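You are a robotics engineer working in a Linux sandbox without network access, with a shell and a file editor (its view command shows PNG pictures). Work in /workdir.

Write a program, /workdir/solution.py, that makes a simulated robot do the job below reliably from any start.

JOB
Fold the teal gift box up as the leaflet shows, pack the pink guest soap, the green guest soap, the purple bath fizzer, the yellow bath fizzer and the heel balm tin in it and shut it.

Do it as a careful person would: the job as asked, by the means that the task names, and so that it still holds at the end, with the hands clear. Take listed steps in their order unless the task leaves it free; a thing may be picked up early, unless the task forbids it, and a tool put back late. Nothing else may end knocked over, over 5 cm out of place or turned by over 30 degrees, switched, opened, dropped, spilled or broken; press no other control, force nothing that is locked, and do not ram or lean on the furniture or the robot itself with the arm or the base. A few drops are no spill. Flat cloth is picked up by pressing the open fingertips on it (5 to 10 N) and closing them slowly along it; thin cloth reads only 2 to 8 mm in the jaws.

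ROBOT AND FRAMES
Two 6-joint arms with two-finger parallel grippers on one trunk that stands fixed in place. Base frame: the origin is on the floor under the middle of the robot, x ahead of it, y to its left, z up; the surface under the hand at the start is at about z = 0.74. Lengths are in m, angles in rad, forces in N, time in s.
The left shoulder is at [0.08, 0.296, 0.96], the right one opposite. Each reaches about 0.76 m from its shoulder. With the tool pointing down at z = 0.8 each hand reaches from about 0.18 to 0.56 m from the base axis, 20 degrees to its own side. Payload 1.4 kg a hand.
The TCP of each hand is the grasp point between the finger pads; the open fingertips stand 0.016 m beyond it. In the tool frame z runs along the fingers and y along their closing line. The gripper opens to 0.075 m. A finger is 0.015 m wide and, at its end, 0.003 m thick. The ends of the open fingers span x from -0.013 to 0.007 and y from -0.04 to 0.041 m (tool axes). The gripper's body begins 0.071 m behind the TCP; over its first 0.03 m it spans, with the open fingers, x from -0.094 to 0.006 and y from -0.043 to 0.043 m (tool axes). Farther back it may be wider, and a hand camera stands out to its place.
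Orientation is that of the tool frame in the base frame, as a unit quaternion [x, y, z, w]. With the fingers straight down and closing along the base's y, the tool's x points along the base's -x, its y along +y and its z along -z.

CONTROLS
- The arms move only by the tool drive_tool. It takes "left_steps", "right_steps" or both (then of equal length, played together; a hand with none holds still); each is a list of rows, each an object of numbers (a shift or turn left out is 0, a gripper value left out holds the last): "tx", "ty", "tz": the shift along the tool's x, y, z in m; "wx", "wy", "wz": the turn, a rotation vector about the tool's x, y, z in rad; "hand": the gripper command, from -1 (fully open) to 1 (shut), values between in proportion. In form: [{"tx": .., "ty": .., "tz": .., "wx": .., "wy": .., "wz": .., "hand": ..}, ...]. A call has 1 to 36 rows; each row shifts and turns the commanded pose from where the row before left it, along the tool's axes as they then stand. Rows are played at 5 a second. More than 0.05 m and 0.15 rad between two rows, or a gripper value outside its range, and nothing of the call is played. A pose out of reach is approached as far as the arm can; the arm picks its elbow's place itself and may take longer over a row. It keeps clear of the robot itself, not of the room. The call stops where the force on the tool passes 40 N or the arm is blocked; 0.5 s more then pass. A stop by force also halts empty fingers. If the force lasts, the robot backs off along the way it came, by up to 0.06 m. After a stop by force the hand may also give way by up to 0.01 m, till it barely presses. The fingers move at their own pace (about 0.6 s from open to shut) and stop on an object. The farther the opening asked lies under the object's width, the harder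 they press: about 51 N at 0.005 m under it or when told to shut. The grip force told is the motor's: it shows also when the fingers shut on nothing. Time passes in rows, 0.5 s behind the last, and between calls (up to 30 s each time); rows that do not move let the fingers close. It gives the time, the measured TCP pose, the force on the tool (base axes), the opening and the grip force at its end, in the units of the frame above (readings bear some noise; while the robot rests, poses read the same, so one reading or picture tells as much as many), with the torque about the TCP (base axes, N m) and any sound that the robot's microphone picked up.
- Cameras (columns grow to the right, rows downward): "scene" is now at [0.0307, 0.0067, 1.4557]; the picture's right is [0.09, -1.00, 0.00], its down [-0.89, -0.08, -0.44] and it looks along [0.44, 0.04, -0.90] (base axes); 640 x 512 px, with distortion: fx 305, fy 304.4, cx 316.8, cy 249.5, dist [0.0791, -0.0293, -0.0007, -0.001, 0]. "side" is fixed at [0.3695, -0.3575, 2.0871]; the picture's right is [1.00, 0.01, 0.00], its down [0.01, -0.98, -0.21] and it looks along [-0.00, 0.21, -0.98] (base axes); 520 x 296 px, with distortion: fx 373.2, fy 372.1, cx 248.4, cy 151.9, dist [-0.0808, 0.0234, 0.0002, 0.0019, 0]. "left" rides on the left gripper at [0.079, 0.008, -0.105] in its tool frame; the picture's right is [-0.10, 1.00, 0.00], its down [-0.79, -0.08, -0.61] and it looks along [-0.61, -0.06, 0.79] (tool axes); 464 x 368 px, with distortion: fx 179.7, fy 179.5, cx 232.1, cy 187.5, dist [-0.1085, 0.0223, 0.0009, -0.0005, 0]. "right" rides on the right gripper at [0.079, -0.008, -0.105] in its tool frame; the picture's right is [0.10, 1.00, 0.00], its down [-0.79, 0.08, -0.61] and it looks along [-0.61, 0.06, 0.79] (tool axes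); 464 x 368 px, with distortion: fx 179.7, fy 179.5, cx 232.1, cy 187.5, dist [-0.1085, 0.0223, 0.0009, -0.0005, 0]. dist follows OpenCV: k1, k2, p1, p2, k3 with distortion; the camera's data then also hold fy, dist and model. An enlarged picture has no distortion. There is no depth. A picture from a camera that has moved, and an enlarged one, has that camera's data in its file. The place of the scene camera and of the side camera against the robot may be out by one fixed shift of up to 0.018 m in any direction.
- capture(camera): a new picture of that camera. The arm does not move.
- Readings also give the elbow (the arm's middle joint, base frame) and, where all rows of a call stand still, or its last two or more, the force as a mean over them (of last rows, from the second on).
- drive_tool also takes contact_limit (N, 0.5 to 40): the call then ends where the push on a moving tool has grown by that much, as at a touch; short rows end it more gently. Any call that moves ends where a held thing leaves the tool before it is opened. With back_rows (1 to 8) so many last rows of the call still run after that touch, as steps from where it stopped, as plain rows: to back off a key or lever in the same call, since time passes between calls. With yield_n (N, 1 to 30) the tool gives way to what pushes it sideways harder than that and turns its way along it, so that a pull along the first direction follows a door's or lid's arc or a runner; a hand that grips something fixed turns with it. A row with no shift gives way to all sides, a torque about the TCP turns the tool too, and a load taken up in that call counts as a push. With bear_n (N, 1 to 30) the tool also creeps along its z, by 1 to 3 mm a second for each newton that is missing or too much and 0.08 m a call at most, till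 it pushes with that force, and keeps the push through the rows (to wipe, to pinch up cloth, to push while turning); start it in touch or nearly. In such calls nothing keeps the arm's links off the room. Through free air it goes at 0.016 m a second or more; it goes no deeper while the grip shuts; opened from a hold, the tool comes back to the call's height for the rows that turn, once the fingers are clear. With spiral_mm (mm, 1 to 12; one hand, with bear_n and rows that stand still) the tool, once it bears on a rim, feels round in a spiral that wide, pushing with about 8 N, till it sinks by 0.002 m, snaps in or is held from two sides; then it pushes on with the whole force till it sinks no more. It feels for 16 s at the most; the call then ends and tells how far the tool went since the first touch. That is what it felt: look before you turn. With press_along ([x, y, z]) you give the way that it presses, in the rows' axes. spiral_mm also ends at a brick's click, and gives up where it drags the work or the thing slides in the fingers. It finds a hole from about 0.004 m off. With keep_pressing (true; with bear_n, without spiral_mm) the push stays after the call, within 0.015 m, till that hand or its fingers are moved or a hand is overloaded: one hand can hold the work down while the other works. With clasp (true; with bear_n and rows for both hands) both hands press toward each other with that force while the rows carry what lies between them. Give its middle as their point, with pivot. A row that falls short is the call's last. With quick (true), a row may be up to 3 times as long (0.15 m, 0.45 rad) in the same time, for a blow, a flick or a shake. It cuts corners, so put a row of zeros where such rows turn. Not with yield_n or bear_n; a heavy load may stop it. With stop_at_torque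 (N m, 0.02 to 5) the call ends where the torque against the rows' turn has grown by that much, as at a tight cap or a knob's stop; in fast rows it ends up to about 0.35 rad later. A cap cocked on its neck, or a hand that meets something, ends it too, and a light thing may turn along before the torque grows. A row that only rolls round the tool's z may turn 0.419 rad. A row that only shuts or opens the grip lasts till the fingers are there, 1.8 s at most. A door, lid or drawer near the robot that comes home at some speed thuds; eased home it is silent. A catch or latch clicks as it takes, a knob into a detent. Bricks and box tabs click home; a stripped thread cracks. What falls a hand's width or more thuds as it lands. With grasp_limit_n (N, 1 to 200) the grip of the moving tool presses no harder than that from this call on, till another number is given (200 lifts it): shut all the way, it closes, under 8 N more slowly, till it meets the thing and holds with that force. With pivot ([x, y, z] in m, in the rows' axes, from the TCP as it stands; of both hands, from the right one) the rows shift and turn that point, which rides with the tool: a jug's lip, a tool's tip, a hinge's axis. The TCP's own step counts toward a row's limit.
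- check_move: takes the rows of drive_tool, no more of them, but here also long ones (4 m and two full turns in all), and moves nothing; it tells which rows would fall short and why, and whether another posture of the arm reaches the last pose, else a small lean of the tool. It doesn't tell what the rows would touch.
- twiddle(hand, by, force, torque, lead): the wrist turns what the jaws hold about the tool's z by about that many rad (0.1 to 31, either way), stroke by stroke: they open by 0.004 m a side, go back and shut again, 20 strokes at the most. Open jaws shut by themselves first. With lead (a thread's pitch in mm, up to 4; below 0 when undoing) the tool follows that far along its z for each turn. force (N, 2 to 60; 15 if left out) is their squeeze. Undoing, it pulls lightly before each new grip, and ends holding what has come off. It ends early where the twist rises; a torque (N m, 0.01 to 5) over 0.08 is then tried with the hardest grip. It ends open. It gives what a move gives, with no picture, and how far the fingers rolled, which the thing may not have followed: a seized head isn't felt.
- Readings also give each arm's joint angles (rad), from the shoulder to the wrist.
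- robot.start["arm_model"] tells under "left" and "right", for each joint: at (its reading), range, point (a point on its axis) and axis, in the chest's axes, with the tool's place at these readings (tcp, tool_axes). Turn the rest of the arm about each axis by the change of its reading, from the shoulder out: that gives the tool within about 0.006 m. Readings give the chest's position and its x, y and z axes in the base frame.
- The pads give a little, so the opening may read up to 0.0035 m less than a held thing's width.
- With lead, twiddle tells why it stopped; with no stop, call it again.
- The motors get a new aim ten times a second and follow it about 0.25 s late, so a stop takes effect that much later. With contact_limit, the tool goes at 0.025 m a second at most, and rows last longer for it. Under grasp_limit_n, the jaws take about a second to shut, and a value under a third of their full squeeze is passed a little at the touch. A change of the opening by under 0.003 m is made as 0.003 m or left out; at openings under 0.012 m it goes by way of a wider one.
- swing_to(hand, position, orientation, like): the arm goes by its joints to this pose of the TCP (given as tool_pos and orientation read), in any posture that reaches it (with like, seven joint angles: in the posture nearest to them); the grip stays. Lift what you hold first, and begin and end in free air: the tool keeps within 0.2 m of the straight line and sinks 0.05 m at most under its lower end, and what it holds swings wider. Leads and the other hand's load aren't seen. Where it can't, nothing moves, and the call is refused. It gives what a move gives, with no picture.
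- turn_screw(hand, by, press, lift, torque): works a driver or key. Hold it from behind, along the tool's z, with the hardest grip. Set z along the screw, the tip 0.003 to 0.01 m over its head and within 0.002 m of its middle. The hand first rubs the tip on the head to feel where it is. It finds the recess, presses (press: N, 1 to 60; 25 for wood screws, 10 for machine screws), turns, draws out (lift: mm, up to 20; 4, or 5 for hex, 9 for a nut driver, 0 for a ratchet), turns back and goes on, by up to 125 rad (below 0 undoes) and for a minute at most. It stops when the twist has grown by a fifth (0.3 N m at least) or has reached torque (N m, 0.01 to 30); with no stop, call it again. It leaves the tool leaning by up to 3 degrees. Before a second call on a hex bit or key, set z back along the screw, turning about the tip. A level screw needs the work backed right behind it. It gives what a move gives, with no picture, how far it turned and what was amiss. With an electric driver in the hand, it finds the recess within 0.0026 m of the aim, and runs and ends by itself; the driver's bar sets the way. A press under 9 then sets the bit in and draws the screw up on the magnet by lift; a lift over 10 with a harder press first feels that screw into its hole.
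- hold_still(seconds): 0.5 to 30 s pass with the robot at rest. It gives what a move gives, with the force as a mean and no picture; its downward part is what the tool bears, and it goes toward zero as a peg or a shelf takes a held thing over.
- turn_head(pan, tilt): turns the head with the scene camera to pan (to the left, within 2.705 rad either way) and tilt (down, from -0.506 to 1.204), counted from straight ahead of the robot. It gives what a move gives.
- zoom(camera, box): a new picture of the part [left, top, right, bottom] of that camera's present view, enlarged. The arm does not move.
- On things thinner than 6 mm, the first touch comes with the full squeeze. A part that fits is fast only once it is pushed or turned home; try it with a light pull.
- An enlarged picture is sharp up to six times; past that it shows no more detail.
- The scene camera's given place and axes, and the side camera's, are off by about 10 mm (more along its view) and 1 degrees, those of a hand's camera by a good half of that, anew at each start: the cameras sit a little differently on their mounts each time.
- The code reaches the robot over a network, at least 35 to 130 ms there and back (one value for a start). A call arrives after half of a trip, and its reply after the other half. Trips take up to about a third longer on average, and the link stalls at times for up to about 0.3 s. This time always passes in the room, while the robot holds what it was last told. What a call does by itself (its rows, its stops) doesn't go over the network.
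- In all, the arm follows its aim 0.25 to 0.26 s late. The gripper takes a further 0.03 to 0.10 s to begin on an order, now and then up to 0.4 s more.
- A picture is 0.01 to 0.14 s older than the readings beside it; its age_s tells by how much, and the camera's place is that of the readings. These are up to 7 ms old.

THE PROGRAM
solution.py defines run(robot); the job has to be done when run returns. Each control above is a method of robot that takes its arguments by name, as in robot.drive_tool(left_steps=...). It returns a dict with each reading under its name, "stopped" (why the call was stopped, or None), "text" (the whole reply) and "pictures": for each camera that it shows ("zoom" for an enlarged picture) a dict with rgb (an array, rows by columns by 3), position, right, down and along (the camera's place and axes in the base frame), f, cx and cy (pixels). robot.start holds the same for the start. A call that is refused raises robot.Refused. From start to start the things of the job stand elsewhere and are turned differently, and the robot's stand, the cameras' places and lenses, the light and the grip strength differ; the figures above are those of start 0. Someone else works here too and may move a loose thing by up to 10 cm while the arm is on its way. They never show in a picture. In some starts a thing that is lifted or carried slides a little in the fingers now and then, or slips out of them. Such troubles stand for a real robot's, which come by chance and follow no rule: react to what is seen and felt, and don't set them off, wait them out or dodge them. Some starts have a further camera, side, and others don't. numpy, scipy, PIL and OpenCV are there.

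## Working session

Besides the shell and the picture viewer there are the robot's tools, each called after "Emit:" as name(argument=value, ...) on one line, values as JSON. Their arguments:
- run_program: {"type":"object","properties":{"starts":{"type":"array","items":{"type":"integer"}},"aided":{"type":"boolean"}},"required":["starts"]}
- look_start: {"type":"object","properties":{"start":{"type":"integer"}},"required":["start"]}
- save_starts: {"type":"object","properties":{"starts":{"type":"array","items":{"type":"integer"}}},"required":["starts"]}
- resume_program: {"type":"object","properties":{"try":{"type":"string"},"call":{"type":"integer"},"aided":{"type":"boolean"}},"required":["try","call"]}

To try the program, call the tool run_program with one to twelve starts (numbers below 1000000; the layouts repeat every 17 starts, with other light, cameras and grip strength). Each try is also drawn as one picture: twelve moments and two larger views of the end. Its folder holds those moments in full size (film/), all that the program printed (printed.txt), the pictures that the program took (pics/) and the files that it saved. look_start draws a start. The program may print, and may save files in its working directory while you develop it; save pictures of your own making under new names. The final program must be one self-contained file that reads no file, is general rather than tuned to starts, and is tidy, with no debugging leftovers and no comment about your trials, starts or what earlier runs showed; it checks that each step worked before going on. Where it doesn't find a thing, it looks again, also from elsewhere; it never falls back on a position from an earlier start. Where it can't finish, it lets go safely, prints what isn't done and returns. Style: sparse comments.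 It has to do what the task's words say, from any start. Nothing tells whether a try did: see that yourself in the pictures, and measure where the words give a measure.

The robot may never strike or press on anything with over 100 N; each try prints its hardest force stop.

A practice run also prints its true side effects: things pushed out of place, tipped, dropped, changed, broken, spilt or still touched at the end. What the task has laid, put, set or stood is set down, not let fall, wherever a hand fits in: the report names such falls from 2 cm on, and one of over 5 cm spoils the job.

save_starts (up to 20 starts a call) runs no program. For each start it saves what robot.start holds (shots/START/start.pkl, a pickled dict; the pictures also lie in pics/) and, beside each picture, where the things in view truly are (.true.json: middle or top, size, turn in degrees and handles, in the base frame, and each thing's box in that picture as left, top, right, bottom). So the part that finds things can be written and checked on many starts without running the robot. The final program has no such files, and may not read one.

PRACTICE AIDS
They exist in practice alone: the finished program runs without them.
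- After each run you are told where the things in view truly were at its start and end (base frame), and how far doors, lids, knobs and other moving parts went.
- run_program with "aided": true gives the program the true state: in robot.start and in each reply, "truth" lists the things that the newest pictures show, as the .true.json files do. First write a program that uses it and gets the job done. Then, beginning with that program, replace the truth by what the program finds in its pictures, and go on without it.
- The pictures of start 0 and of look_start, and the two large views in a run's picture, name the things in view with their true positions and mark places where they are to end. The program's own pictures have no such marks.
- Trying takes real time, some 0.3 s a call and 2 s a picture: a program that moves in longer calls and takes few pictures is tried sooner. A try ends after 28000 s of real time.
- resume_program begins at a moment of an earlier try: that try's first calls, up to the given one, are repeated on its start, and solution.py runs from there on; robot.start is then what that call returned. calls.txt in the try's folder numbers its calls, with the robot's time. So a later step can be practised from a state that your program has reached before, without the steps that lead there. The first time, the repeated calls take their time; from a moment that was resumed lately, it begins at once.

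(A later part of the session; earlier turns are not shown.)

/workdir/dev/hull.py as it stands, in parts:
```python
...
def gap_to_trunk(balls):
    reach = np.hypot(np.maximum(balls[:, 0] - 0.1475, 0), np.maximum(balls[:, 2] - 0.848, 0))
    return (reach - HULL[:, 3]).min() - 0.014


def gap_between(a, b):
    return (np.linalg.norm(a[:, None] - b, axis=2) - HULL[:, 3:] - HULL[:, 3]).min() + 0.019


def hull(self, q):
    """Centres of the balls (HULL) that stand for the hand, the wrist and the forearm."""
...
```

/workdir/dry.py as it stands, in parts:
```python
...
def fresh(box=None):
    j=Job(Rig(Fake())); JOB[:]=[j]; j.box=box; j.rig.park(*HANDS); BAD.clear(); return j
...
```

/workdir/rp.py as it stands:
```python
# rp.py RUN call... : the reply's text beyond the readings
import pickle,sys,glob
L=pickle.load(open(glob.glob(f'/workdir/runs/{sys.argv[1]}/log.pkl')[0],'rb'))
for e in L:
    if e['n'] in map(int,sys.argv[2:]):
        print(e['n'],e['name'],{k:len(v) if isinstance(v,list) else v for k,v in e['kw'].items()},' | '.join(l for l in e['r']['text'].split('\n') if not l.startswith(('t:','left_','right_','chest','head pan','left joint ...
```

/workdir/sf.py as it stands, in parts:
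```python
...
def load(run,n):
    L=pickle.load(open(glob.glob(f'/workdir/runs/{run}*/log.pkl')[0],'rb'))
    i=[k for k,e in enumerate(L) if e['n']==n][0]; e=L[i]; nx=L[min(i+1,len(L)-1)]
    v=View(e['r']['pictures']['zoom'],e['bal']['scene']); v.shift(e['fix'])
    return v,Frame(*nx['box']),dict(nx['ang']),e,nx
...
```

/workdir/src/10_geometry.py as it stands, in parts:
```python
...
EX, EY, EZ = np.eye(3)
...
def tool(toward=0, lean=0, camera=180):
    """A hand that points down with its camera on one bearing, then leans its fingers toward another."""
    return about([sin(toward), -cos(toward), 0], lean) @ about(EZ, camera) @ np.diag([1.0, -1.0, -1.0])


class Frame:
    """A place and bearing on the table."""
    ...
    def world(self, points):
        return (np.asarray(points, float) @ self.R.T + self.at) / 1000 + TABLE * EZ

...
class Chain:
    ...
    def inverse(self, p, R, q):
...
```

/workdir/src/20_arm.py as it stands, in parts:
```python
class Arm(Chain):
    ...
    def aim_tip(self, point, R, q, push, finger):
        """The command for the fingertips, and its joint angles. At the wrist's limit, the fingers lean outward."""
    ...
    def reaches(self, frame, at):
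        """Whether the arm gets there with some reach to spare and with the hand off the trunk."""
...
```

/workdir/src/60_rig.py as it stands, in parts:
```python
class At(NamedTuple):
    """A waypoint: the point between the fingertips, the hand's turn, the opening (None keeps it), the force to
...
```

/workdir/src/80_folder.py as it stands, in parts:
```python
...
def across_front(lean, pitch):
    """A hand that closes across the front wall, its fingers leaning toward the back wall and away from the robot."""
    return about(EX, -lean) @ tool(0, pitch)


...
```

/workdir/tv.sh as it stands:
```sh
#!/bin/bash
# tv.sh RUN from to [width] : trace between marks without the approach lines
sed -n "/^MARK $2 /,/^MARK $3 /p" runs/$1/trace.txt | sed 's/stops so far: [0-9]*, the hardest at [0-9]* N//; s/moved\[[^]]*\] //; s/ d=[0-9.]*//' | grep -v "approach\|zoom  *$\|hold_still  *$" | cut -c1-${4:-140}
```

```bash
cd /workdir; ./tv.sh 094_start30 4 5 150 | grep -E "crease_top|roll_over" | head -24; echo; ./tv.sh 094_start18 4 5 150 | grep -E "crease_top|roll_over|fit" | head -48
```

```text
#236 crease_top  l -9,158,21 e=1,-1,3 F=-1,1,1 w=2.2/33 inner=33 top=6 
#237 crease_top  l -7,149,51 e=3,-0,2 F=2,-2,-1 w=2.2/34 front=30 inner=20 top=1 
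#238 crease_top  l -10,127,28 e=0,-0,6 F=-2,2,2 w=2.9/33 inner=7 top=14 
#239 crease_top  l -9,131,12 e=1,-2,5 F=-1,1,10 w=2.9/29 front=1 inner=15 top=95 
#241 crease_top  l -9,117,46 e=1,10,1 F=-0,5,-0 w=2.5/32 front=44 inner=11 top=64 
#243 crease_top  l -10,108,107 e=0,1,-3 F=0,2,-1 w=29.5/0 front=19 inner=20 top=53 
#249 roll_over  l -10,119,49 e=-0,-0,2 F=0,-1,0 w=75.0/0  
#250 roll_over  l -10,100,41 e=-0,1,2 F=-1,1,0 w=75.0/0  
#251 roll_over  l -10,86,56 e=0,4,-6 F=0,2,-3 w=75.0/0 front=41 
#252 roll_over  l -9,77,59 e=1,7,-8 F=4,4,-3 w=75.0/0 front=55 
#253 roll_over  l -10,60,64 e=0,0,-3 F=-2,5,-3 w=75.0/0 front=88 ffe=93 nfe=93 top=52 
#254 roll_over  l -10,65,58 e=0,1,1 F=2,5,-1 w=52.5/2 front=92 ffe=103 nfe=102 
#255 roll_over  l -10,65,54 e=-0,0,2 F=3,5,1 w=44.7/2 [390,-190,-7 t0] inner=26 top=55 
#256 roll_over  l -10,64,54 e=-0,0,8 F=-1,7,6 w=41.7/0 inner=36 
#257 roll_over  l -9,62,56 e=1,-3,16 F=-5,9,11 w=41.5/0 inner=42 top=52 
#258 roll_over  l -9,62,54 e=1,-4,21 F=-4,5,18 w=36.7/6 inner=64 ffe=99 nfe=99 top=41 
#259 roll_over  l -9,69,10 e=1,-2,-16 F=-1,2,11 w=27.4/0 front=89 inner=70 ffe=90 nfe=90 ns=89 top=89 
#260 roll_over  l -10,70,9 e=0,-1,-11 F=-4,6,4 w=25.6/3 inner=77 top=84 
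#261 roll_over  l -11,82,10 e=-1,4,-7 F=-1,2,-3 w=8.4/54 [388,-187,-7 t0] front=90 inner=108 top=73 
#262 roll_over  l -12,81,12 e=-2,3,-4 F=-4,7,1 w=8.9/54 [388,-187,-7 t1]  
#263 roll_over  l -10,82,10 e=0,4,-6 F=6,-8,0 w=8.7/54 [388,-187,-7 t0]  
#264 roll_over  l -11,81,14 e=-1,3,-2 F=-5,8,2 w=9.0/54 [389,-187,-7 t1]  
#265 roll_over  l -11,81,10 e=-1,3,-6 F=4,-4,0 w=8.4/54 [389,-187,-7 t0]  
#266 roll_over  l -8,79,88 e=2,1,-4 F=-1,1,-0 w=30.4/0 inner=106 

#243 crease_top  l -10,158,21 e=-0,-1,3 F=-0,1,1 w=2.2/34 inner=33 top=7 
#244 crease_top  l -8,149,50 e=2,-0,2 F=-4,-1,1 w=2.2/34 front=29 inner=21 top=1 
#245 crease_top  l -10,125,30 e=0,-2,8 F=-3,2,3 w=3.1/32 front=31 inner=7 top=12 
#246 crease_top  l -9,131,12 e=1,-1,4 F=0,1,10 w=3.1/32 front=-0 inner=18 nfe=94 top=94 
#248 crease_top  l -10,117,44 e=0,10,-0 F=-1,5,-1 w=2.6/31 front=42 inner=10 nfe=86 top=66 
#250 crease_top  l -10,110,105 e=0,3,-4 F=-1,3,-1 w=29.7/0 front=17 inner=18 top=53 
   fit 396,-216,-5 err[-0.6  0.2  0.1] mis=0.000 ns77 fs84? inner25/18 ffe87? nfe87? fbe84? nbe87 front14/17
#255 roll_over  l -12,120,39 e=-2,-1,-0 F=-4,1,1 w=75.0/0  
#256 roll_over  l -11,98,39 e=-1,-0,2 F=-4,3,1 w=75.0/0  
#257 roll_over  l -12,86,54 e=-2,4,-8 F=-0,3,-3 w=75.0/0 front=40 
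#258 roll_over  l -11,78,57 e=-1,8,-10 F=5,3,-4 w=75.0/0 front=50 
#259 roll_over  l -12,62,62 e=-2,2,-5 F=-2,6,-3 w=75.0/0 front=85 ffe=89 nfe=95 top=50 
#260 roll_over  l -12,65,58 e=-2,1,0 F=2,5,-1 w=52.6/3 [371,-210,-5 t0] front=92 ffe=104 nfe=104 top=48 
#261 roll_over  l -12,64,54 e=-2,-0,2 F=-0,7,1 w=44.7/1 inner=25 ffe=116 nfe=109 ns=81 top=53 
#262 roll_over  l -11,62,57 e=-1,-1,11 F=-6,11,8 w=41.8/0 inner=31 ffe=113 
#263 roll_over  l -10,60,59 e=0,-4,19 F=-1,4,14 w=41.6/0 inner=36 ns=83 
#264 roll_over  l -9,60,58 e=1,-7,26 F=-9,14,21 w=38.9/16 inner=45 ffe=111 top=49 
#265 roll_over  l -9,64,58 e=1,-7,31 F=-10,12,23 w=32.6/26 inner=62 ffe=109 nfe=107 top=38 
#266 roll_over  l -7,65,57 e=3,-6,36 F=-7,8,25 w=32.1/23  
#267 roll_over  l -8,78,52 e=2,-0,35 F=-5,4,11 w=7.9/54 [371,-211,-5 t0] inner=124 ffe=90 nfe=90 ns=87 top=47 
#268 roll_over  l -8,77,52 e=2,-1,36 F=-5,6,12 w=7.7/54 top=54 
#269 roll_over  l -7,78,51 e=3,-0,35 F=-3,1,15 w=7.7/54 inner=122 
#270 roll_over  l -8,77,51 e=2,-1,35 F=-6,7,13 w=7.7/54 inner=120 top=60 
#271 roll_over  l -7,78,51 e=3,0,35 F=-2,1,14 w=7.7/54  
#272 roll_over  l -9,80,87 e=1,2,-5 F=2,-2,-2 w=29.7/0 front=52 inner=71 ffe=87 nfe=86 ns=78 top=33 
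#273 roll_over  l -143,555,200 e=-0,-2,-0 F=-1,-1,-1 w=29.7/0  
   fit 397,-218,-5 err[-0.3 -0.4 -0.3] mis=0.000 ns77 fs84 inner31/71 ffe87? nfe80/86? fbe103/85? nbe108/86 front50
#278 roll_over  l -10,106,74 e=0,0,2 F=-5,1,1 w=75.0/0  
#279 roll_over  l -11,93,57 e=-1,1,1 F=-2,1,1 w=75.0/0  
#280 roll_over  l -12,78,63 e=-2,-4,1 F=-1,1,-2 w=75.0/0 front=61 
#281 roll_over  l -12,69,65 e=-2,-1,-2 F=-4,6,-2 w=75.0/0 front=76 inner=67 nfe=92 top=30 
#282 roll_over  l -12,61,66 e=-2,1,-1 F=3,1,-2 w=75.0/0 front=87 inner=64 ffe=89 nfe=102 top=27 
#283 roll_over  l -11,66,58 e=-1,2,1 F=-0,5,3 w=52.6/1 front=91 ffe=98 nfe=107 
#284 roll_over  l -10,66,51 e=0,1,-1 F=-0,6,4 w=44.2/1 ffe=118 nfe=108 ns=80 
#285 roll_over  l -9,63,56 e=1,0,10 F=1,1,5 w=41.4/2 front=93 inner=68 top=24 
#286 roll_over  l -8,61,58 e=2,-3,18 F=-6,10,14 w=40.9/0 inner=64 nfe=110 ns=81 top=29 
#287 roll_over  l -8,61,59 e=2,-6,27 F=-7,7,22 w=38.7/15 inner=72 top=23 
#288 roll_over  l -6,65,60 e=4,-5,34 F=-7,7,24 w=31.5/15 inner=81 ffe=116 top=16 
#289 roll_over  l -6,65,60 e=4,-6,39 F=-7,8,25 w=31.0/21  
#290 roll_over  l -2,73,62 e=8,-5,45 F=-4,6,12 w=0.0/42 [371,-213,-6 t0] inner=49 ffe=111 nfe=113 ns=84 top=46 
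#291 roll_over  l -1,72,63 e=9,-6,47 F=-6,6,15 w=0.0/41  
#292 roll_over  l -1,72,62 e=9,-6,46 F=-3,2,17 w=0.0/42 inner=46 top=48 
#293 roll_over  l -2,72,62 e=8,-6,46 F=-5,6,15 w=0.0/41  
#294 roll_over  l -1,72,62 e=9,-6,46 F=-2,-0,17 w=0.0/42  
#295 roll_over  l -9,83,84 e=1,5,-8 F=-3,3,-1 w=29.9/0 front=53 inner=65 ffe=87 nfe=84 ns=78 top=33 
#296 roll_over  l -147,558,202 e=-1,0,2 F=-2,-1,0 w=29.9/0  
   fit 396,-220,-5 err[-0.5 -0.3  0.5] mis=0.000 ns77 fs84 inner23/65 ffe87? nfe57/84 fbe109/85 nbe110/86 front51
#300 roll_over  l -9,105,77 e=1,-0,4 F=-2,1,1 w=74.8/0  
```

```bash
cd /workdir; for s in 18 26 23 31; do echo == $s; ./tv.sh 094_start$s 2 3 135 | grep -E "bend_over|slide" | grep -v "hold_still" | head -19; done
```

```text
== 18
#103 bend_over  r -109,-41,34 e=2,-1,1 F=1,-1,0 w=23.1/0  
#104 bend_over  r -99,-41,37 e=-0,-1,-0 F=-1,0,-0 w=2.4/26 [439,-321,-3 t0] ns=77 
#105 bend_over  r -67,-41,28 e=0,-1,-1 F=-1,-0,7 w=2.4/26 ns=131 
#106 bend_over  r -62,-44,34 e=-8,-4,24 F=1,0,4 w=2.9/12 [448,-327,-6 t0]  stopped in row 5 (right hand): the force on the tool passed 
#114 slide  r -91,-41,28 e=3,-1,1 F=-1,0,0 w=2.4/28 [489,-329,-5 t0] ns=84 
#115 slide  r -99,-42,91 e=1,-2,-1 F=0,-0,-0 w=38.5/0 [409,-209,-1 t0] ns=72 
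#121 bend_over  r -102,-39,37 e=1,1,1 F=1,-0,0 w=20.5/0  
#122 bend_over  r -99,-39,38 e=1,1,1 F=-2,-0,0 w=2.4/23 [412,-208,-1 t0] ns=77 
#123 bend_over  r -63,-39,27 e=3,1,0 F=2,2,8 w=2.4/23 [413,-208,-1 t0] ns=135 
#124 bend_over  r -61,-40,34 e=-7,0,24 F=4,2,6 w=2.9/13 [419,-211,-4 t0]  stopped in row 5 (right hand): the force on the tool passed i
#132 bend_over  r -101,-40,36 e=-1,0,-1 F=-0,-2,0 w=18.7/0  
#133 bend_over  r -100,-40,36 e=-1,-0,-1 F=-1,-1,0 w=2.4/23  
#134 bend_over  r -69,-39,30 e=1,1,-1 F=-4,-1,9 w=2.4/23 [457,-211,-4 t0] ns=127 
#135 bend_over  r -62,-39,34 e=-8,1,22 F=-21,-4,35 w=3.1/7 [467,-214,-7 t0]  stopped in row 6 (right hand): the force on the tool passe
#143 slide  r -94,-40,26 e=-0,0,0 F=-0,-0,0 w=2.4/29 [498,-217,-6 t0] ns=85 
#144 slide  r -99,-42,89 e=0,-2,-2 F=0,0,-2 w=32.3/0 [393,-206,-8 t0] ns=77 
#180 bend_over  r 105,-21,37 e=0,-1,2 F=1,1,-0 w=21.3/0  
#181 bend_over  r 98,-20,39 e=0,-0,2 F=3,1,1 w=2.4/20 [370,-211,-5 t0] fs=80 
#182 bend_over  r 64,-21,28 e=-2,-1,1 F=-0,2,12 w=2.4/19 [369,-211,-5 t0] fs=136 
== 26
#87 bend_over  r -128,-39,12 e=2,1,2 F=1,1,-1 w=29.1/0  
#88 bend_over  r -101,-41,38 e=8,-1,5 F=-1,0,-1 w=2.4/22 [476,-93,31 t1] ns=56 
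#89 bend_over  r -68,-41,42 e=11,-1,6 F=-1,-0,9 w=2.2/22 [477,-93,31 t0] ns=107 
#90 bend_over  r -58,-41,39 e=1,-1,18 F=-1,0,26 w=3.7/25 ns=119 
#92 bend_over  r -95,-40,84 e=-0,-0,-3 F=-0,-0,-1 w=30.4/0 [475,-95,30 t0] ns=68 
#99 slide  r -88,-40,27 e=5,0,1 F=-0,-0,0 w=2.4/29 [481,-91,30 t0] ns=83 
#100 slide  r -101,-42,88 e=-1,-2,-3 F=1,0,-2 w=41.4/0 [418,-183,1 t0] ns=68 
#105 bend_over  r -104,-39,35 e=2,1,-0 F=0,1,1 w=21.4/0  
#106 bend_over  r -98,-40,36 e=1,-0,-1 F=-2,-1,0 w=2.6/20 [419,-182,2 t0] ns=77 
#107 bend_over  r -70,-38,31 e=0,2,-0 F=-2,-1,8 w=2.6/20 [420,-181,2 t0] ns=125 
#108 bend_over  r -65,-38,28 e=-11,2,15 F=-1,0,24 w=4.0/24 ns=134 
#110 bend_over  r -80,-40,84 e=-1,0,-3 F=0,0,-0 w=30.6/0 [420,-183,1 t0] ns=79 
#116 bend_over  r -98,-38,37 e=1,2,-0 F=0,0,1 w=19.5/0  
#117 bend_over  r -99,-40,37 e=0,0,-0 F=-0,0,-0 w=2.6/23  
#118 bend_over  r -72,-38,32 e=-1,2,1 F=-3,-1,10 w=2.6/23 ns=125 
#119 bend_over  r -66,-39,28 e=-11,1,15 F=-0,1,26 w=4.5/24 nbe=-2 nfe=-2 ns=136 
#121 bend_over  r -81,-39,84 e=-1,1,-3 F=1,1,-2 w=29.4/0 [421,-185,1 t0] ns=81 
#127 slide  r -91,-39,26 e=2,1,-1 F=-0,0,0 w=2.4/29 [424,-185,1 t0] ns=84 
#128 slide  r -100,-42,89 e=-1,-2,-2 F=0,-0,-2 w=30.4/0 [394,-190,-6 t0] ns=81 
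== 23
#108 bend_over  r -129,-39,14 e=2,1,3 F=0,1,1 w=29.0/0  
#109 bend_over  r -108,-39,34 e=2,1,1 F=-2,-1,1 w=3.4/19 [494,-111,21 t0] ns=52 
#110 bend_over  r -70,-41,44 e=9,-1,9 F=-0,-1,7 w=2.3/23 [496,-110,21 t0] ns=106 
#111 bend_over  r -48,-39,34 e=11,1,12 F=2,0,26 w=8.2/24 ns=137 
#113 bend_over  r -99,-41,85 e=-3,-1,-3 F=1,0,-0 w=30.4/0 [490,-113,21 t0] nbe=-1 nfe=-1 ns=80 
#120 slide  r -93,-39,27 e=0,1,1 F=-1,-1,0 w=2.3/25 [492,-113,21 t0] ns=84 
#121 slide  r -102,-43,89 e=-3,-3,-2 F=-0,1,-0 w=31.5/0 [408,-193,1 t0] ns=80 
#128 bend_over  r -99,-40,38 e=-1,0,1 F=0,0,2 w=19.3/0  
#129 bend_over  r -99,-40,38 e=-0,-0,1 F=0,-0,0 w=2.5/24 [409,-193,1 t0]  
#130 bend_over  r -71,-38,35 e=0,2,3 F=-1,0,8 w=2.5/23 [409,-191,1 t0] ns=123 
#131 bend_over  r -64,-38,30 e=-9,2,16 F=-1,0,26 w=5.3/25 ns=136 
#133 bend_over  r -81,-40,83 e=-1,0,-4 F=0,0,-2 w=29.4/0 [408,-193,1 t0] nbe=-1 nfe=-1 ns=81 
#140 slide  r -94,-42,28 e=0,-2,2 F=-1,-0,0 w=2.3/25 [409,-194,1 t0] ns=84 
#141 slide  r -102,-43,88 e=-3,-3,-3 F=0,0,-1 w=30.4/0 [387,-194,-6 t0] ns=81 
#172 bend_over  r 123,-21,29 e=1,-1,3 F=-7,-2,0 w=27.3/0  
#173 bend_over  r 96,-20,46 e=-2,0,8 F=1,0,2 w=2.3/27 [375,-194,-5 t0] fs=78 
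#174 bend_over  r 69,-21,34 e=3,-1,7 F=-3,1,13 w=2.3/26 [388,-194,-6 t0] fbe=-2 ffe=-2 fs=137 
#175 bend_over  r 65,-21,29 e=11,-1,19 F=-8,-3,31 w=2.5/28 fbe=-12 ffe=-12 fs=143 
#177 bend_over  r 79,-24,85 e=-0,-4,-2 F=4,2,-2 w=30.4/0 [386,-194,-5 t0] fbe=-10 ffe=-10 fs=86 
== 31
#98 bend_over  r -123,-40,27 e=1,-0,3 F=1,1,-0 w=27.7/0  
#99 bend_over  r -94,-41,42 e=5,-1,5 F=-2,1,2 w=2.3/22 [408,-157,8 t0] ns=74 
#100 bend_over  r -61,-40,37 e=9,-0,5 F=-0,-0,12 w=2.3/21 ns=123 
#101 bend_over  r -51,-40,29 e=3,-0,16 F=-0,1,27 w=5.0/22 nbe=-5 nfe=-5 ns=139 
#103 bend_over  r -79,-39,86 e=0,1,-1 F=-1,0,-1 w=30.4/0 [397,-162,8 t0] nbe=-1 nfe=-1 ns=83 
#109 slide  r -93,-40,28 e=1,0,2 F=1,0,1 w=2.3/27 [400,-162,8 t0]  
#110 slide  r -100,-42,91 e=-1,-2,-0 F=2,-2,0 w=30.4/0 [390,-195,-7 t0]  
#146 bend_over  r 110,-20,37 e=1,-0,3 F=-7,-3,-0 w=22.7/0  
#147 bend_over  r 99,-21,40 e=2,-1,3 F=4,1,1 w=2.1/28 [378,-201,-2 t0] fs=80 
#148 bend_over  r 66,-21,32 e=-0,-1,5 F=-2,-1,12 w=2.3/28 fs=136 
#149 bend_over  r 61,-24,25 e=6,-4,16 F=-4,-2,28 w=2.7/22 fbe=-8 ffe=-8 fs=141 
#151 bend_over  r 78,-22,85 e=-1,-2,-2 F=-1,-2,-1 w=30.4/0 [374,-200,-2 t0] fbe=-3 ffe=-3 fs=84 
```

```bash
cd /workdir; ./tv.sh 094_start23 2 3 150 | tail -24; ./tv.sh 094_start23 3 4 170 | head -24
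```

```text
   fit 373,-188,-6 err[ 0.2 -0.4 -0.1] mis=0.000 ns80 fs19/23
#158 wedge  r 117,-19,7 e=0,1,3 F=1,-1,6 w=62.8/0  
#159 wedge  r 117,-19,10 e=0,1,6 F=1,0,5 w=40.1/6 [381,-194,-6 t0] fs=28 
#160 wedge  r 103,-20,29 e=-0,0,7 F=-4,-1,21 w=42.2/12 fs=81 
#161 wedge  r 116,-22,31 e=4,-2,-43 F=2,2,-2 w=62.6/0 fs=42 stopped in row 4 (right hand): the force on the tool passed its limit at 40 N (the reading
#162 release  r 92,-24,77 e=-6,-2,-12 F=1,1,-2 w=75.0/0 [380,-194,-6 t0]  
   fit 370,-188,-6 err[-0.2 -0.7  0.1] mis=0.000 ns80 fs40/42?
#164 look  r -29,-396,184 e=2,2,-6 F=-2,1,-0 w=30.2/0  
   fit 371,-188,-6 err[ 0.5 -1.2  0.1] mis=0.000 ns79 fs44
#172 bend_over  r 123,-21,29 e=1,-1,3 F=-7,-2,0 w=27.3/0  
#173 bend_over  r 96,-20,46 e=-2,0,8 F=1,0,2 w=2.3/27 [375,-194,-5 t0] fs=78 
#174 bend_over  r 69,-21,34 e=3,-1,7 F=-3,1,13 w=2.3/26 [388,-194,-6 t0] fbe=-2 ffe=-2 fs=137 
#175 bend_over  r 65,-21,29 e=11,-1,19 F=-8,-3,31 w=2.5/28 fbe=-12 ffe=-12 fs=143 
#176 bend_over hold_still  fbe=-26 ffe=-25 fs=148 
#177 bend_over  r 79,-24,85 e=-0,-4,-2 F=4,2,-2 w=30.4/0 [386,-194,-5 t0] fbe=-10 ffe=-10 fs=86 
   fit 377,-188,-5 err[-0.1 -0.4 -0.1] mis=0.002 ns80 fs82/86
#184 bend_over  r 98,-19,41 e=1,1,4 F=6,2,-0 w=19.3/0  
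#185 bend_over  r 98,-19,40 e=0,1,2 F=-2,-1,0 w=2.3/28 [385,-194,-5 t0] fs=81 
#186 bend_over  r 66,-19,31 e=0,1,3 F=-2,-1,10 w=2.5/29 fs=136 
#187 bend_over  r 61,-20,24 e=6,-0,14 F=-7,-3,28 w=3.4/27 fbe=-15 ffe=-15 fs=143 
#188 bend_over hold_still  [386,-194,-5 t0] fbe=-20 ffe=-20 fs=145 
#189 bend_over  r 79,-22,83 e=-0,-2,-4 F=0,-0,-2 w=29.6/0 [385,-194,-4 t0] fbe=-10 ffe=-10 fs=86 
   fit 375,-188,-4 err[-0.3 -0.4 -0.4] mis=0.002 ns79 fs81/86
MARK 3 191 t 334.4
MARK 3 191 t 334.4
#196 lift  r -0,168,9 e=-0,2,7 F=-3,-3,21 w=54.4/0  
#197 lift  r 1,167,9 e=1,2,6 F=1,7,22 w=48.7/15 [385,-192,-4 t0]  
#198 lift  r -1,159,28 e=-1,0,6 F=-2,2,24 w=45.6/17 inner=47 top=2 
#199 lift  r -1,165,71 e=-1,-1,-3 F=4,2,-0 w=55.4/0 inner=21 top=-0 
   fit 375,-188,-5 err[-0.2 -2.3 -0.5] mis=0.000 ns80 fs83 inner12/21
#205 turn_ear  r 85,118,36 e=-0,-1,-1 F=-2,-1,-0 w=0.0/0 [378,-214,-4 t0] ffe=-3 fs=73 
#206 turn_ear  r 56,31,13 e=-19,-10,-24 F=-2,-0,1 w=0.0/0 [370,-221,-2 t0]  
#208 turn_ear  r 55,81,92 e=-0,1,3 F=-2,-2,-0 w=30.0/0  
   fit 360,-216,-3 err[-0.5 -1.9 -0.6] mis=0.000 ns79 fs72 inner17/21 ffe-3
#213 turn_ear  r 98,123,45 e=13,3,8 F=3,1,4 w=0.0/44 [366,-234,4 t1] ffe=-9 fs=67 
#214 turn_ear  r 56,32,16 e=-18,-9,-22 F=-2,-0,-0 w=0.0/44 [360,-239,5 t0] fbe=-7 ffe=-4 
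#216 turn_ear  r 54,76,90 e=-1,-4,0 F=-1,-1,0 w=30.0/0  
   fit 350,-233,5 err[-0.8 -1.  -0.1] mis=0.001 ns80 fs67 inner21 ffe-5
#221 turn_ear  r 97,122,45 e=12,2,8 F=7,2,3 w=0.0/1 [352,-248,8 t1] ffe=-8 
#222 turn_ear  r 58,36,19 e=-17,-6,-19 F=2,0,-0 w=0.0/0 [352,-247,8 t0] ffe=-6 
#224 turn_ear  r 53,80,91 e=-2,0,1 F=-3,-1,-2 w=30.0/0  
   fit 342,-241,7 err[-0.3 -0.8 -0.7] mis=0.001 ns79 fs66 inner22 ffe-7
#230 turn_ear  r 81,117,35 e=-4,-3,-2 F=1,0,-0 w=0.0/11  
#231 turn_ear  r 56,36,19 e=-18,-5,-19 F=-3,1,1 w=0.0/11  
#233 turn_ear  r 53,79,91 e=-3,-1,2 F=-4,-1,-1 w=30.0/0  
   fit 342,-241,7 err[-0.7 -0.9 -0.8] mis=0.001 ns79 fs66 inner22 ffe-7
GAVE UP Stuck('the far front ear does not stay in')
```

```bash
cd /workdir; ls src runs/094_start18/film; python rp.py 094_start18 105 106 135 | cut -c1-260 | grep -v "^left_\|^chest\|^head"; grep -n "^#10[5-9] \|^#11[0-3] " runs/094_start18/trace.txt | cut -c1-200
```

```text
runs/094_start18/film:
00_0s.png
01_21s.png
02_59s.png
03_81s.png
04_112s.png
05_141s.png
06_202s.png
07_255s.png
08_318s.png
09_396s.png
10_549s.png
11_615s.png

src:
10_geometry.py
20_arm.py
30_view.py
40_box.py
50_things.py
60_rig.py
70_bench.py
75_crease.py
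80_folder.py
85_packer.py
90_run.py
105 drive_tool {'right_steps': 9} 
106 drive_tool {'right_steps': 6} stopped in row 5 (right hand): the force on the tool passed its limit at 42 N (the readings are from after the stop); the commanded pose is now the measured one
135 drive_tool {'right_steps': 6} stopped in row 6 (right hand): the force on the tool passed its limit at 43 N (the readings are from after the stop); the commanded pose is now the measured one
126:#105 bend_over  r -67,-41,28 e=0,-1,-1 F=-1,-0,7 w=2.4/26 ns=131 
127:#106 bend_over  r -62,-44,34 e=-8,-4,24 F=1,0,4 w=2.9/12 [448,-327,-6 t0]  stopped in row 5 (right hand): the force on the tool passed its limit at 42 N (the readings are from after the stop); the
128:#107 release  r -37,-42,72 e=8,1,-21 F=3,1,-1 w=18.7/0 [484,-329,-6 t0] ns=72 
129:#108 look zoom   
131:#109 approach  r -99,-39,79 e=-0,1,-12 F=5,0,-0 w=38.5/0  
132:#110 approach zoom    glance=0.000
133:#111 approach  r -95,-38,52 e=2,2,-9 F=-2,0,2 w=38.5/0  
134:#112 approach swing_to r -100,-40,58 e=-3,0,-3 F=0,-0,-2 w=38.5/0  
135:#113 approach  r -97,-40,60 e=0,-0,-1 F=1,0,1 w=38.5/0  
```

View /workdir/runs/094_start18/film.png

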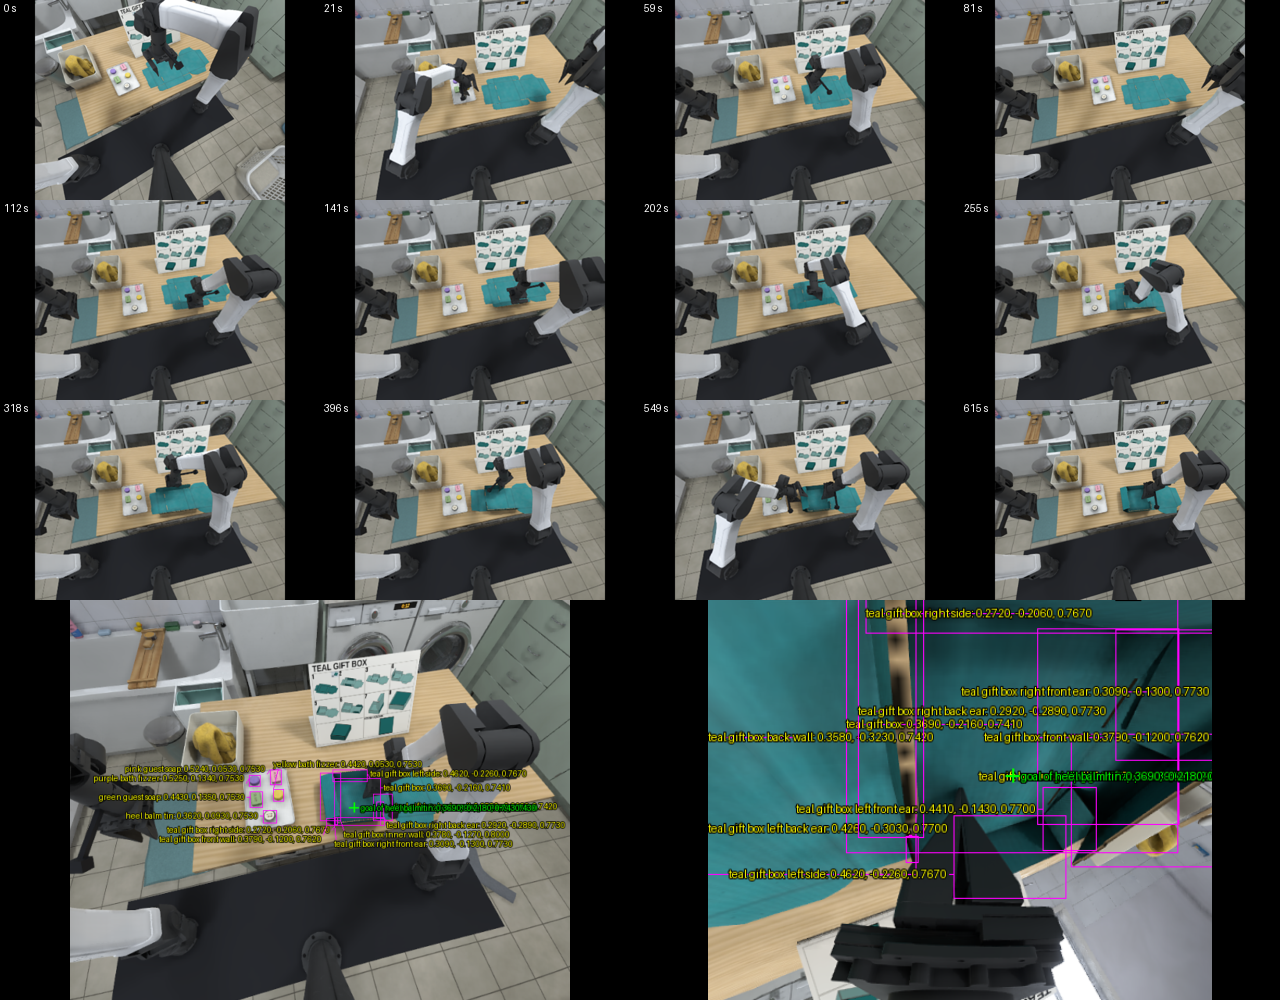

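```bash
cd /workdir; python - <<'E'
import pickle,numpy as np
np.set_printoptions(suppress=True,precision=2,linewidth=200)
L=pickle.load(open('runs/094_start18/log.pkl','rb'))
S=pickle.load(open('shots/1/start.pkl','rb'))
print(np.array(S['arm_model']['right']['range']).T)
for n in (105,106,123,124,134,135):
    r=L[n-1]['r']; print(n,r['t'],r['right_joint angles'],r['right_contact_force'],r['right_torque'],r['right_grip_width'],r['right_grasp_force'],r['right_elbow'])
L=pickle.load(open('runs/094_start26/log.pkl','rb'))
for n in (107,108):
    r=L[n-1]['r']; print(n,r['t'],r['right_joint angles'],r['right_contact_force'],r['right_torque'],r['right_grip_width'],r['right_grasp_force'],r['right_elbow'])
E
grep -h " press " runs/094_start3[0-2]/trace.txt | cut -c1-130 | grep -v zoom | head -21; cat coll.py | head -40; sed -n 1,60p dry.py
```

```text
[[-2.58 -1.54  0.    0.03 -1.54  0.03 -2.06]
 [ 3.02  2.06  0.    3.05  1.54  3.11  2.06]]
105 171.3 [-0.061, 1.026, 0.0, 1.347, 1.401, 1.543, -1.539] [-1.2, -0.2, 7.3] [-0.01, 0.13, 0.01] 0.0024 25.6 [0.3052, -0.315, 1.097]
106 172.8 [-0.059, 1.061, 0.0, 1.281, 1.442, 1.56, -1.484] [1.4, 0.3, 4.2] [-0.16, -0.23, -0.03] 0.0029 11.9 [0.3101, -0.315, 1.089]
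123 201.8 [0.223, 1.04, 0.0, 1.367, 1.412, 1.36, -1.353] [2.4, 1.6, 7.6] [-0.06, 0.17, -0.02] 0.0024 23.3 [0.3021, -0.2449, 1.093]
124 203.3 [0.222, 1.061, 0.0, 1.325, 1.442, 1.367, -1.302] [3.9, 1.9, 5.7] [0.12, -0.25, 0.02] 0.0029 12.9 [0.304, -0.2449, 1.089]
134 218.5 [0.199, 1.037, 0.0, 1.265, 1.384, 1.37, -1.309] [-3.7, -0.3, 8.9] [0.17, 0.15, -0.22] 0.0024 23.2 [0.3019, -0.2508, 1.094]
135 220.1 [0.194, 1.082, 0.0, 1.18, 1.433, 1.372, -1.257] [2.7, 2.3, 7.3] [0.07, -0.3, 0.03] 0.0031 7.4 [0.3079, -0.2511, 1.084]
107 169.9 [0.3, 0.99, 0.0, 1.356, 1.417, 1.403, -1.333] [-2.3, -0.8, 8.4] [-0.01, 0.11, -0.01] 0.0026 19.8 [0.29, -0.2289, 1.1049]
108 171.7 [0.295, 1.08, 0.0, 1.234, 1.499, 1.398, -1.339] [-1.2, -0.2, 23.6] [0.02, 0.46, 0.0] 0.004 24.0 [0.3019, -0.2271, 1.0836]
#275 press  r -0,76,60 e=-0,0,1 F=-0,-0,0 w=0.0/42  
#276 press  r -0,77,60 e=-0,1,1 F=-4,-4,2 w=0.0/42  
#277 press  r 1,77,58 e=1,1,3 F=-2,-1,8 w=0.0/42 inner=98 top=81 heard: click, click
#278 press  r 2,78,59 e=2,2,4 F=-2,-1,18 w=0.0/41 inner=96 top=83 
#279 press  r 2,78,59 e=2,2,4 F=-0,-1,26 w=0.0/41 inner=89 top=90 
#280 press  r 0,75,89 e=0,-1,-1 F=0,-0,0 w=0.0/42  
#251 press  r 0,77,61 e=0,1,2 F=-1,-1,0 w=0.0/40  
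#252 press  r 0,76,60 e=0,0,1 F=-0,-1,1 w=0.0/40  
#253 press  r -0,77,58 e=-0,1,3 F=0,-0,10 w=0.0/40  
#254 press  r 0,77,59 e=0,1,4 F=-1,0,18 w=0.0/40 inner=96 top=83 
#255 press  r 1,77,59 e=1,1,4 F=-2,-1,27 w=0.0/40 inner=89 top=90 
#256 press  r 0,76,87 e=0,0,-3 F=0,0,-2 w=0.0/40  
#271 press  r -0,76,60 e=-0,0,1 F=-2,-1,1 w=0.0/46  
#272 press  r -0,76,60 e=-0,-0,1 F=-0,-0,-0 w=0.0/46  
#273 press  r 0,76,58 e=0,0,3 F=1,0,10 w=0.0/46  heard: click, click
#274 press  r 1,77,58 e=1,1,3 F=1,1,17 w=0.0/45 inner=96 top=83 
#275 press  r 2,77,57 e=2,1,2 F=-0,1,23 w=0.0/46 inner=90 top=89 
#276 press  r 0,75,87 e=0,-1,-3 F=1,1,-1 w=0.0/46 [380,-199,-2 t0]  
import pickle,glob,numpy as np
out=[]
for f in sorted(glob.glob('runs/0[5-8]*/log.pkl')):
    L=pickle.load(open(f,'rb')); T={}
    for e in L:
        r=e['r']
        now={t['name'].replace('teal gift box','').strip():t for t in r.get('truth') or []}
        T.update(now)
        if e['name']=='zoom' and e['kw']['camera']=='scene' and 'fix' in e:
            out.append(dict(run=f[5:8],n=e['n'],pic=r['pictures']['zoom'],fix=e['fix'],truth=dict(T),fresh=set(now)))
pickle.dump(out,open('/tmp/zooms.pkl','wb'))
print(len(out),[(o['run'],o['n']) for o in out])
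"""dry.py START : runs solution.py on a fake robot, reporting reach and guard problems"""
import runpy,pickle,numpy as np,sys,os
os.chdir('/tmp')
G=runpy.run_path('/workdir/solution.py')['run'].__globals__
exec(open('/workdir/dev/hull.py').read(),G)
globals().update({k:v for k,v in G.items() if not k.startswith('__')})
class Fake:
    Refused=KeyError
    def __init__(s,k=0): s.start=pickle.load(open(f'/workdir/shots/{k}/start.pkl','rb'))
def call(s,control,**kw):
    D['n']+=1; D['rows']=D.get('rows',0)+max([len(v)+3 for k,v in kw.items() if k.endswith('_steps')]+[5*kw.get('seconds',0)])
    for a in s.arms.values(): a.read=a.aim; a.width=0.003; a.q=a.inverse(*a.aim,a.q)[0]
    return dict(text='',stopped=None,t=0)
Rig.call=call; Rig.settle=lambda s,h:None
Rig.servo=lambda s,f,h,way,most=0,extra=0,**k:s.go(f,**{h:way},**k) or np.zeros(3)
BAD={}
old=Arm.aim_for
def aim_for(s,*a):
    r=old(s,*a)
    if sys._getframe(1).f_code.co_name=='reaches': return r
    k=(where(),s.name[0],'miss'); BAD[k]=max(BAD.get(k,0),r[2]*1000); return r
Arm.aim_for=aim_for
def check(s,h,rows):
    a=s.arms[h]; o=s.arms['left' if h=='right' else 'right']; q=a.q; oh=o.hull(o.inverse(*o.aim,o.q)[0])
    for aim,_ in rows:
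        q,m=a.inverse(*aim,q); hl=a.hull(q)
        for n,v in(('miss',m*1000),('trunk',8-1000*gap_to_trunk(hl)),('arms',8-1000*gap_between(hl,oh))):
            k=(where(),h[0],n); BAD[k]=max(BAD.get(k,0),v)
G['CHECK']=check
def fresh(box=None):
    j=Job(Rig(Fake())); JOB[:]=[j]; j.box=box; j.rig.park(*HANDS); BAD.clear(); return j
def report(): return ' '.join(f'{k[0]}.{k[1]}.{k[2]}={v:.0f}' for k,v in BAD.items() if v>1)
```

```bash
cd /workdir; cat > t10.py <<'E'
from dry import *
j=fresh(Frame(385,-200,-3)); L,R=j.rig.arms['left'],j.rig.arms['right']
def q_of(a,at,F):
    return a.aim_tip(F.world(at.point),F.R@at.turn,a.at,F.R@np.array(at.push,float),0)
for lx,lp in((-10,28),(-20,28)):
  (aim,ql)=q_of(L,At((lx,78,17),across_front(0,lp),0),j.box); hl=L.hull(ql)
  print('left',lx,'trunk',round(1000*gap_to_trunk(hl)))
  for x in (50,65):
    for tw,lean,cam in((180,10,100),(180,20,100),(180,10,260),(180,20,260),(135,20,100),(135,20,260),(150,20,110)):
        at=At((x,76,55),tool(tw,lean,cam),0,-22*EZ)
        aim,q=q_of(R,at,j.box); qc=R.inverse(*aim,q)[0]
        reach=[int(R.reaches(Frame(385+dx,-200+dy,-3),at)) for dx,dy in((0,0),(15,15),(30,30),(45,45))]
        print(x,tw,lean,cam,round(1000*gap_between(R.hull(q),hl)),round(1000*gap_between(R.hull(qc),hl)),reach,q.round(2))
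E
python t10.py; cat dev/hull.py | head -40
```

```text
left -10 trunk 58
50 180 10 100 -7 27 [1, 1, 1, 1] [0.3 0.8 1.4 1.1 1.5 1.7]
50 180 20 100 8 25 [1, 0, 0, 0] [0.3 1.  1.1 1.4 1.5 1.7]
50 180 10 260 19 6 [1, 1, 0, 0] [ 0.5  1.   1.1  1.2  1.5 -0.9]
50 180 20 260 24 21 [0, 0, 0, 0] [ 0.4  1.1  0.8  1.5  1.4 -0.9]
50 135 20 100 1 19 [1, 1, 1, 1] [0.2 0.8 1.4 1.1 1.3 1.6]
50 135 20 260 13 14 [1, 1, 1, 0] [ 0.4  0.9  1.2  1.2  1.2 -1. ]
50 150 20 110 9 27 [1, 1, 1, 0] [0.2 0.9 1.2 1.2 1.3 1.5]
65 180 10 100 6 30 [1, 1, 1, 0] [0.3 0.9 1.3 1.2 1.5 1.7]
65 180 20 100 23 28 [0, 0, 0, 0] [0.3 1.1 0.9 1.5 1.5 1.7]
65 180 10 260 26 11 [1, 0, 0, 0] [ 0.5  1.   0.9  1.3  1.5 -0.9]
65 180 20 260 29 24 [0, 0, 0, 0] [ 0.4  1.2  0.7  1.5  1.4 -0.9]
65 135 20 100 14 30 [1, 1, 1, 1] [0.2 0.9 1.3 1.1 1.3 1.6]
65 135 20 260 23 19 [1, 1, 0, 0] [ 0.4  1.   1.   1.2  1.2 -1. ]
65 150 20 110 23 35 [1, 1, 0, 0] [0.2 1.  1.1 1.3 1.3 1.4]
left -20 trunk 48
50 180 10 100 2 32 [1, 1, 1, 1] [0.3 0.8 1.4 1.1 1.5 1.7]
50 180 20 100 18 33 [1, 0, 0, 0] [0.3 1.  1.1 1.4 1.5 1.7]
50 180 10 260 26 14 [1, 1, 0, 0] [ 0.5  1.   1.1  1.2  1.5 -0.9]
50 180 20 260 28 31 [0, 0, 0, 0] [ 0.4  1.1  0.8  1.5  1.4 -0.9]
50 135 20 100 10 27 [1, 1, 1, 1] [0.2 0.8 1.4 1.1 1.3 1.6]
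50 135 20 260 20 22 [1, 1, 1, 0] [ 0.4  0.9  1.2  1.2  1.2 -1. ]
50 150 20 110 18 35 [1, 1, 1, 0] [0.2 0.9 1.2 1.2 1.3 1.5]
65 180 10 100 16 31 [1, 1, 1, 0] [0.3 0.9 1.3 1.2 1.5 1.7]
65 180 20 100 32 37 [0, 0, 0, 0] [0.3 1.1 0.9 1.5 1.5 1.7]
65 180 10 260 29 20 [1, 0, 0, 0] [ 0.5  1.   0.9  1.3  1.5 -0.9]
65 180 20 260 34 32 [0, 0, 0, 0] [ 0.4  1.2  0.7  1.5  1.4 -0.9]
65 135 20 100 23 36 [1, 1, 1, 1] [0.2 0.9 1.3 1.1 1.3 1.6]
65 135 20 260 28 28 [1, 1, 0, 0] [ 0.4  1.   1.   1.2  1.2 -1. ]
65 150 20 110 32 42 [1, 1, 0, 0] [0.2 1.  1.1 1.3 1.3 1.4]
HULL = np.array([[2, -1, 11, 6], [19, -1, -11, 18], [-14, 0, -36, 15], [-23, 0, -56, 17], [-90, -5, -45, 16],
                 [-15, 40, -74, 18], [-8, -36, -72, 15], [-60, 33, -83, 19], [-83, -30, -80, 22],
                 [-43, -10, -130, 31], [-46, -2, -169, 42], [87, 7, -117, 23], [40, 1, -103, 10],
                 [69, 1, 77, 43], [51, 1, 36, 37], [2, 2, 5, 58], [59, 0, -1, 36], [118, -1, -3, 35]]) / 1000
HULL_LINK = np.array([0] * 13 + [1] * 3 + [2] * 2)


def gap_to_trunk(balls):
    reach = np.hypot(np.maximum(balls[:, 0] - 0.1475, 0), np.maximum(balls[:, 2] - 0.848, 0))
    return (reach - HULL[:, 3]).min() - 0.014


def gap_between(a, b):
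    return (np.linalg.norm(a[:, None] - b, axis=2) - HULL[:, 3:] - HULL[:, 3]).min() + 0.019


def hull(self, q):
    """Centres of the balls (HULL) that stand for the hand, the wrist and the forearm."""
    p, R, P, A = self.forward(q)
    out = np.sign(A[4] @ (P[4] - P[3])) * A[4]
    down = np.cross(out, A[3])
    back = unit(P[2] - P[3])
    origins = np.array([p, P[3], P[3]])
    frames = np.array([R * [1, 1 if self.name == 'left' else -1, 1],
                       np.c_[out, A[3], down * np.sign(down @ (P[4] - P[3]))],
                       np.c_[back, A[3], np.cross(back, A[3])]])
    return origins[HULL_LINK] + np.einsum('kij,kj->ki', frames[HULL_LINK], HULL[:, :3])

Arm.hull=hull
```

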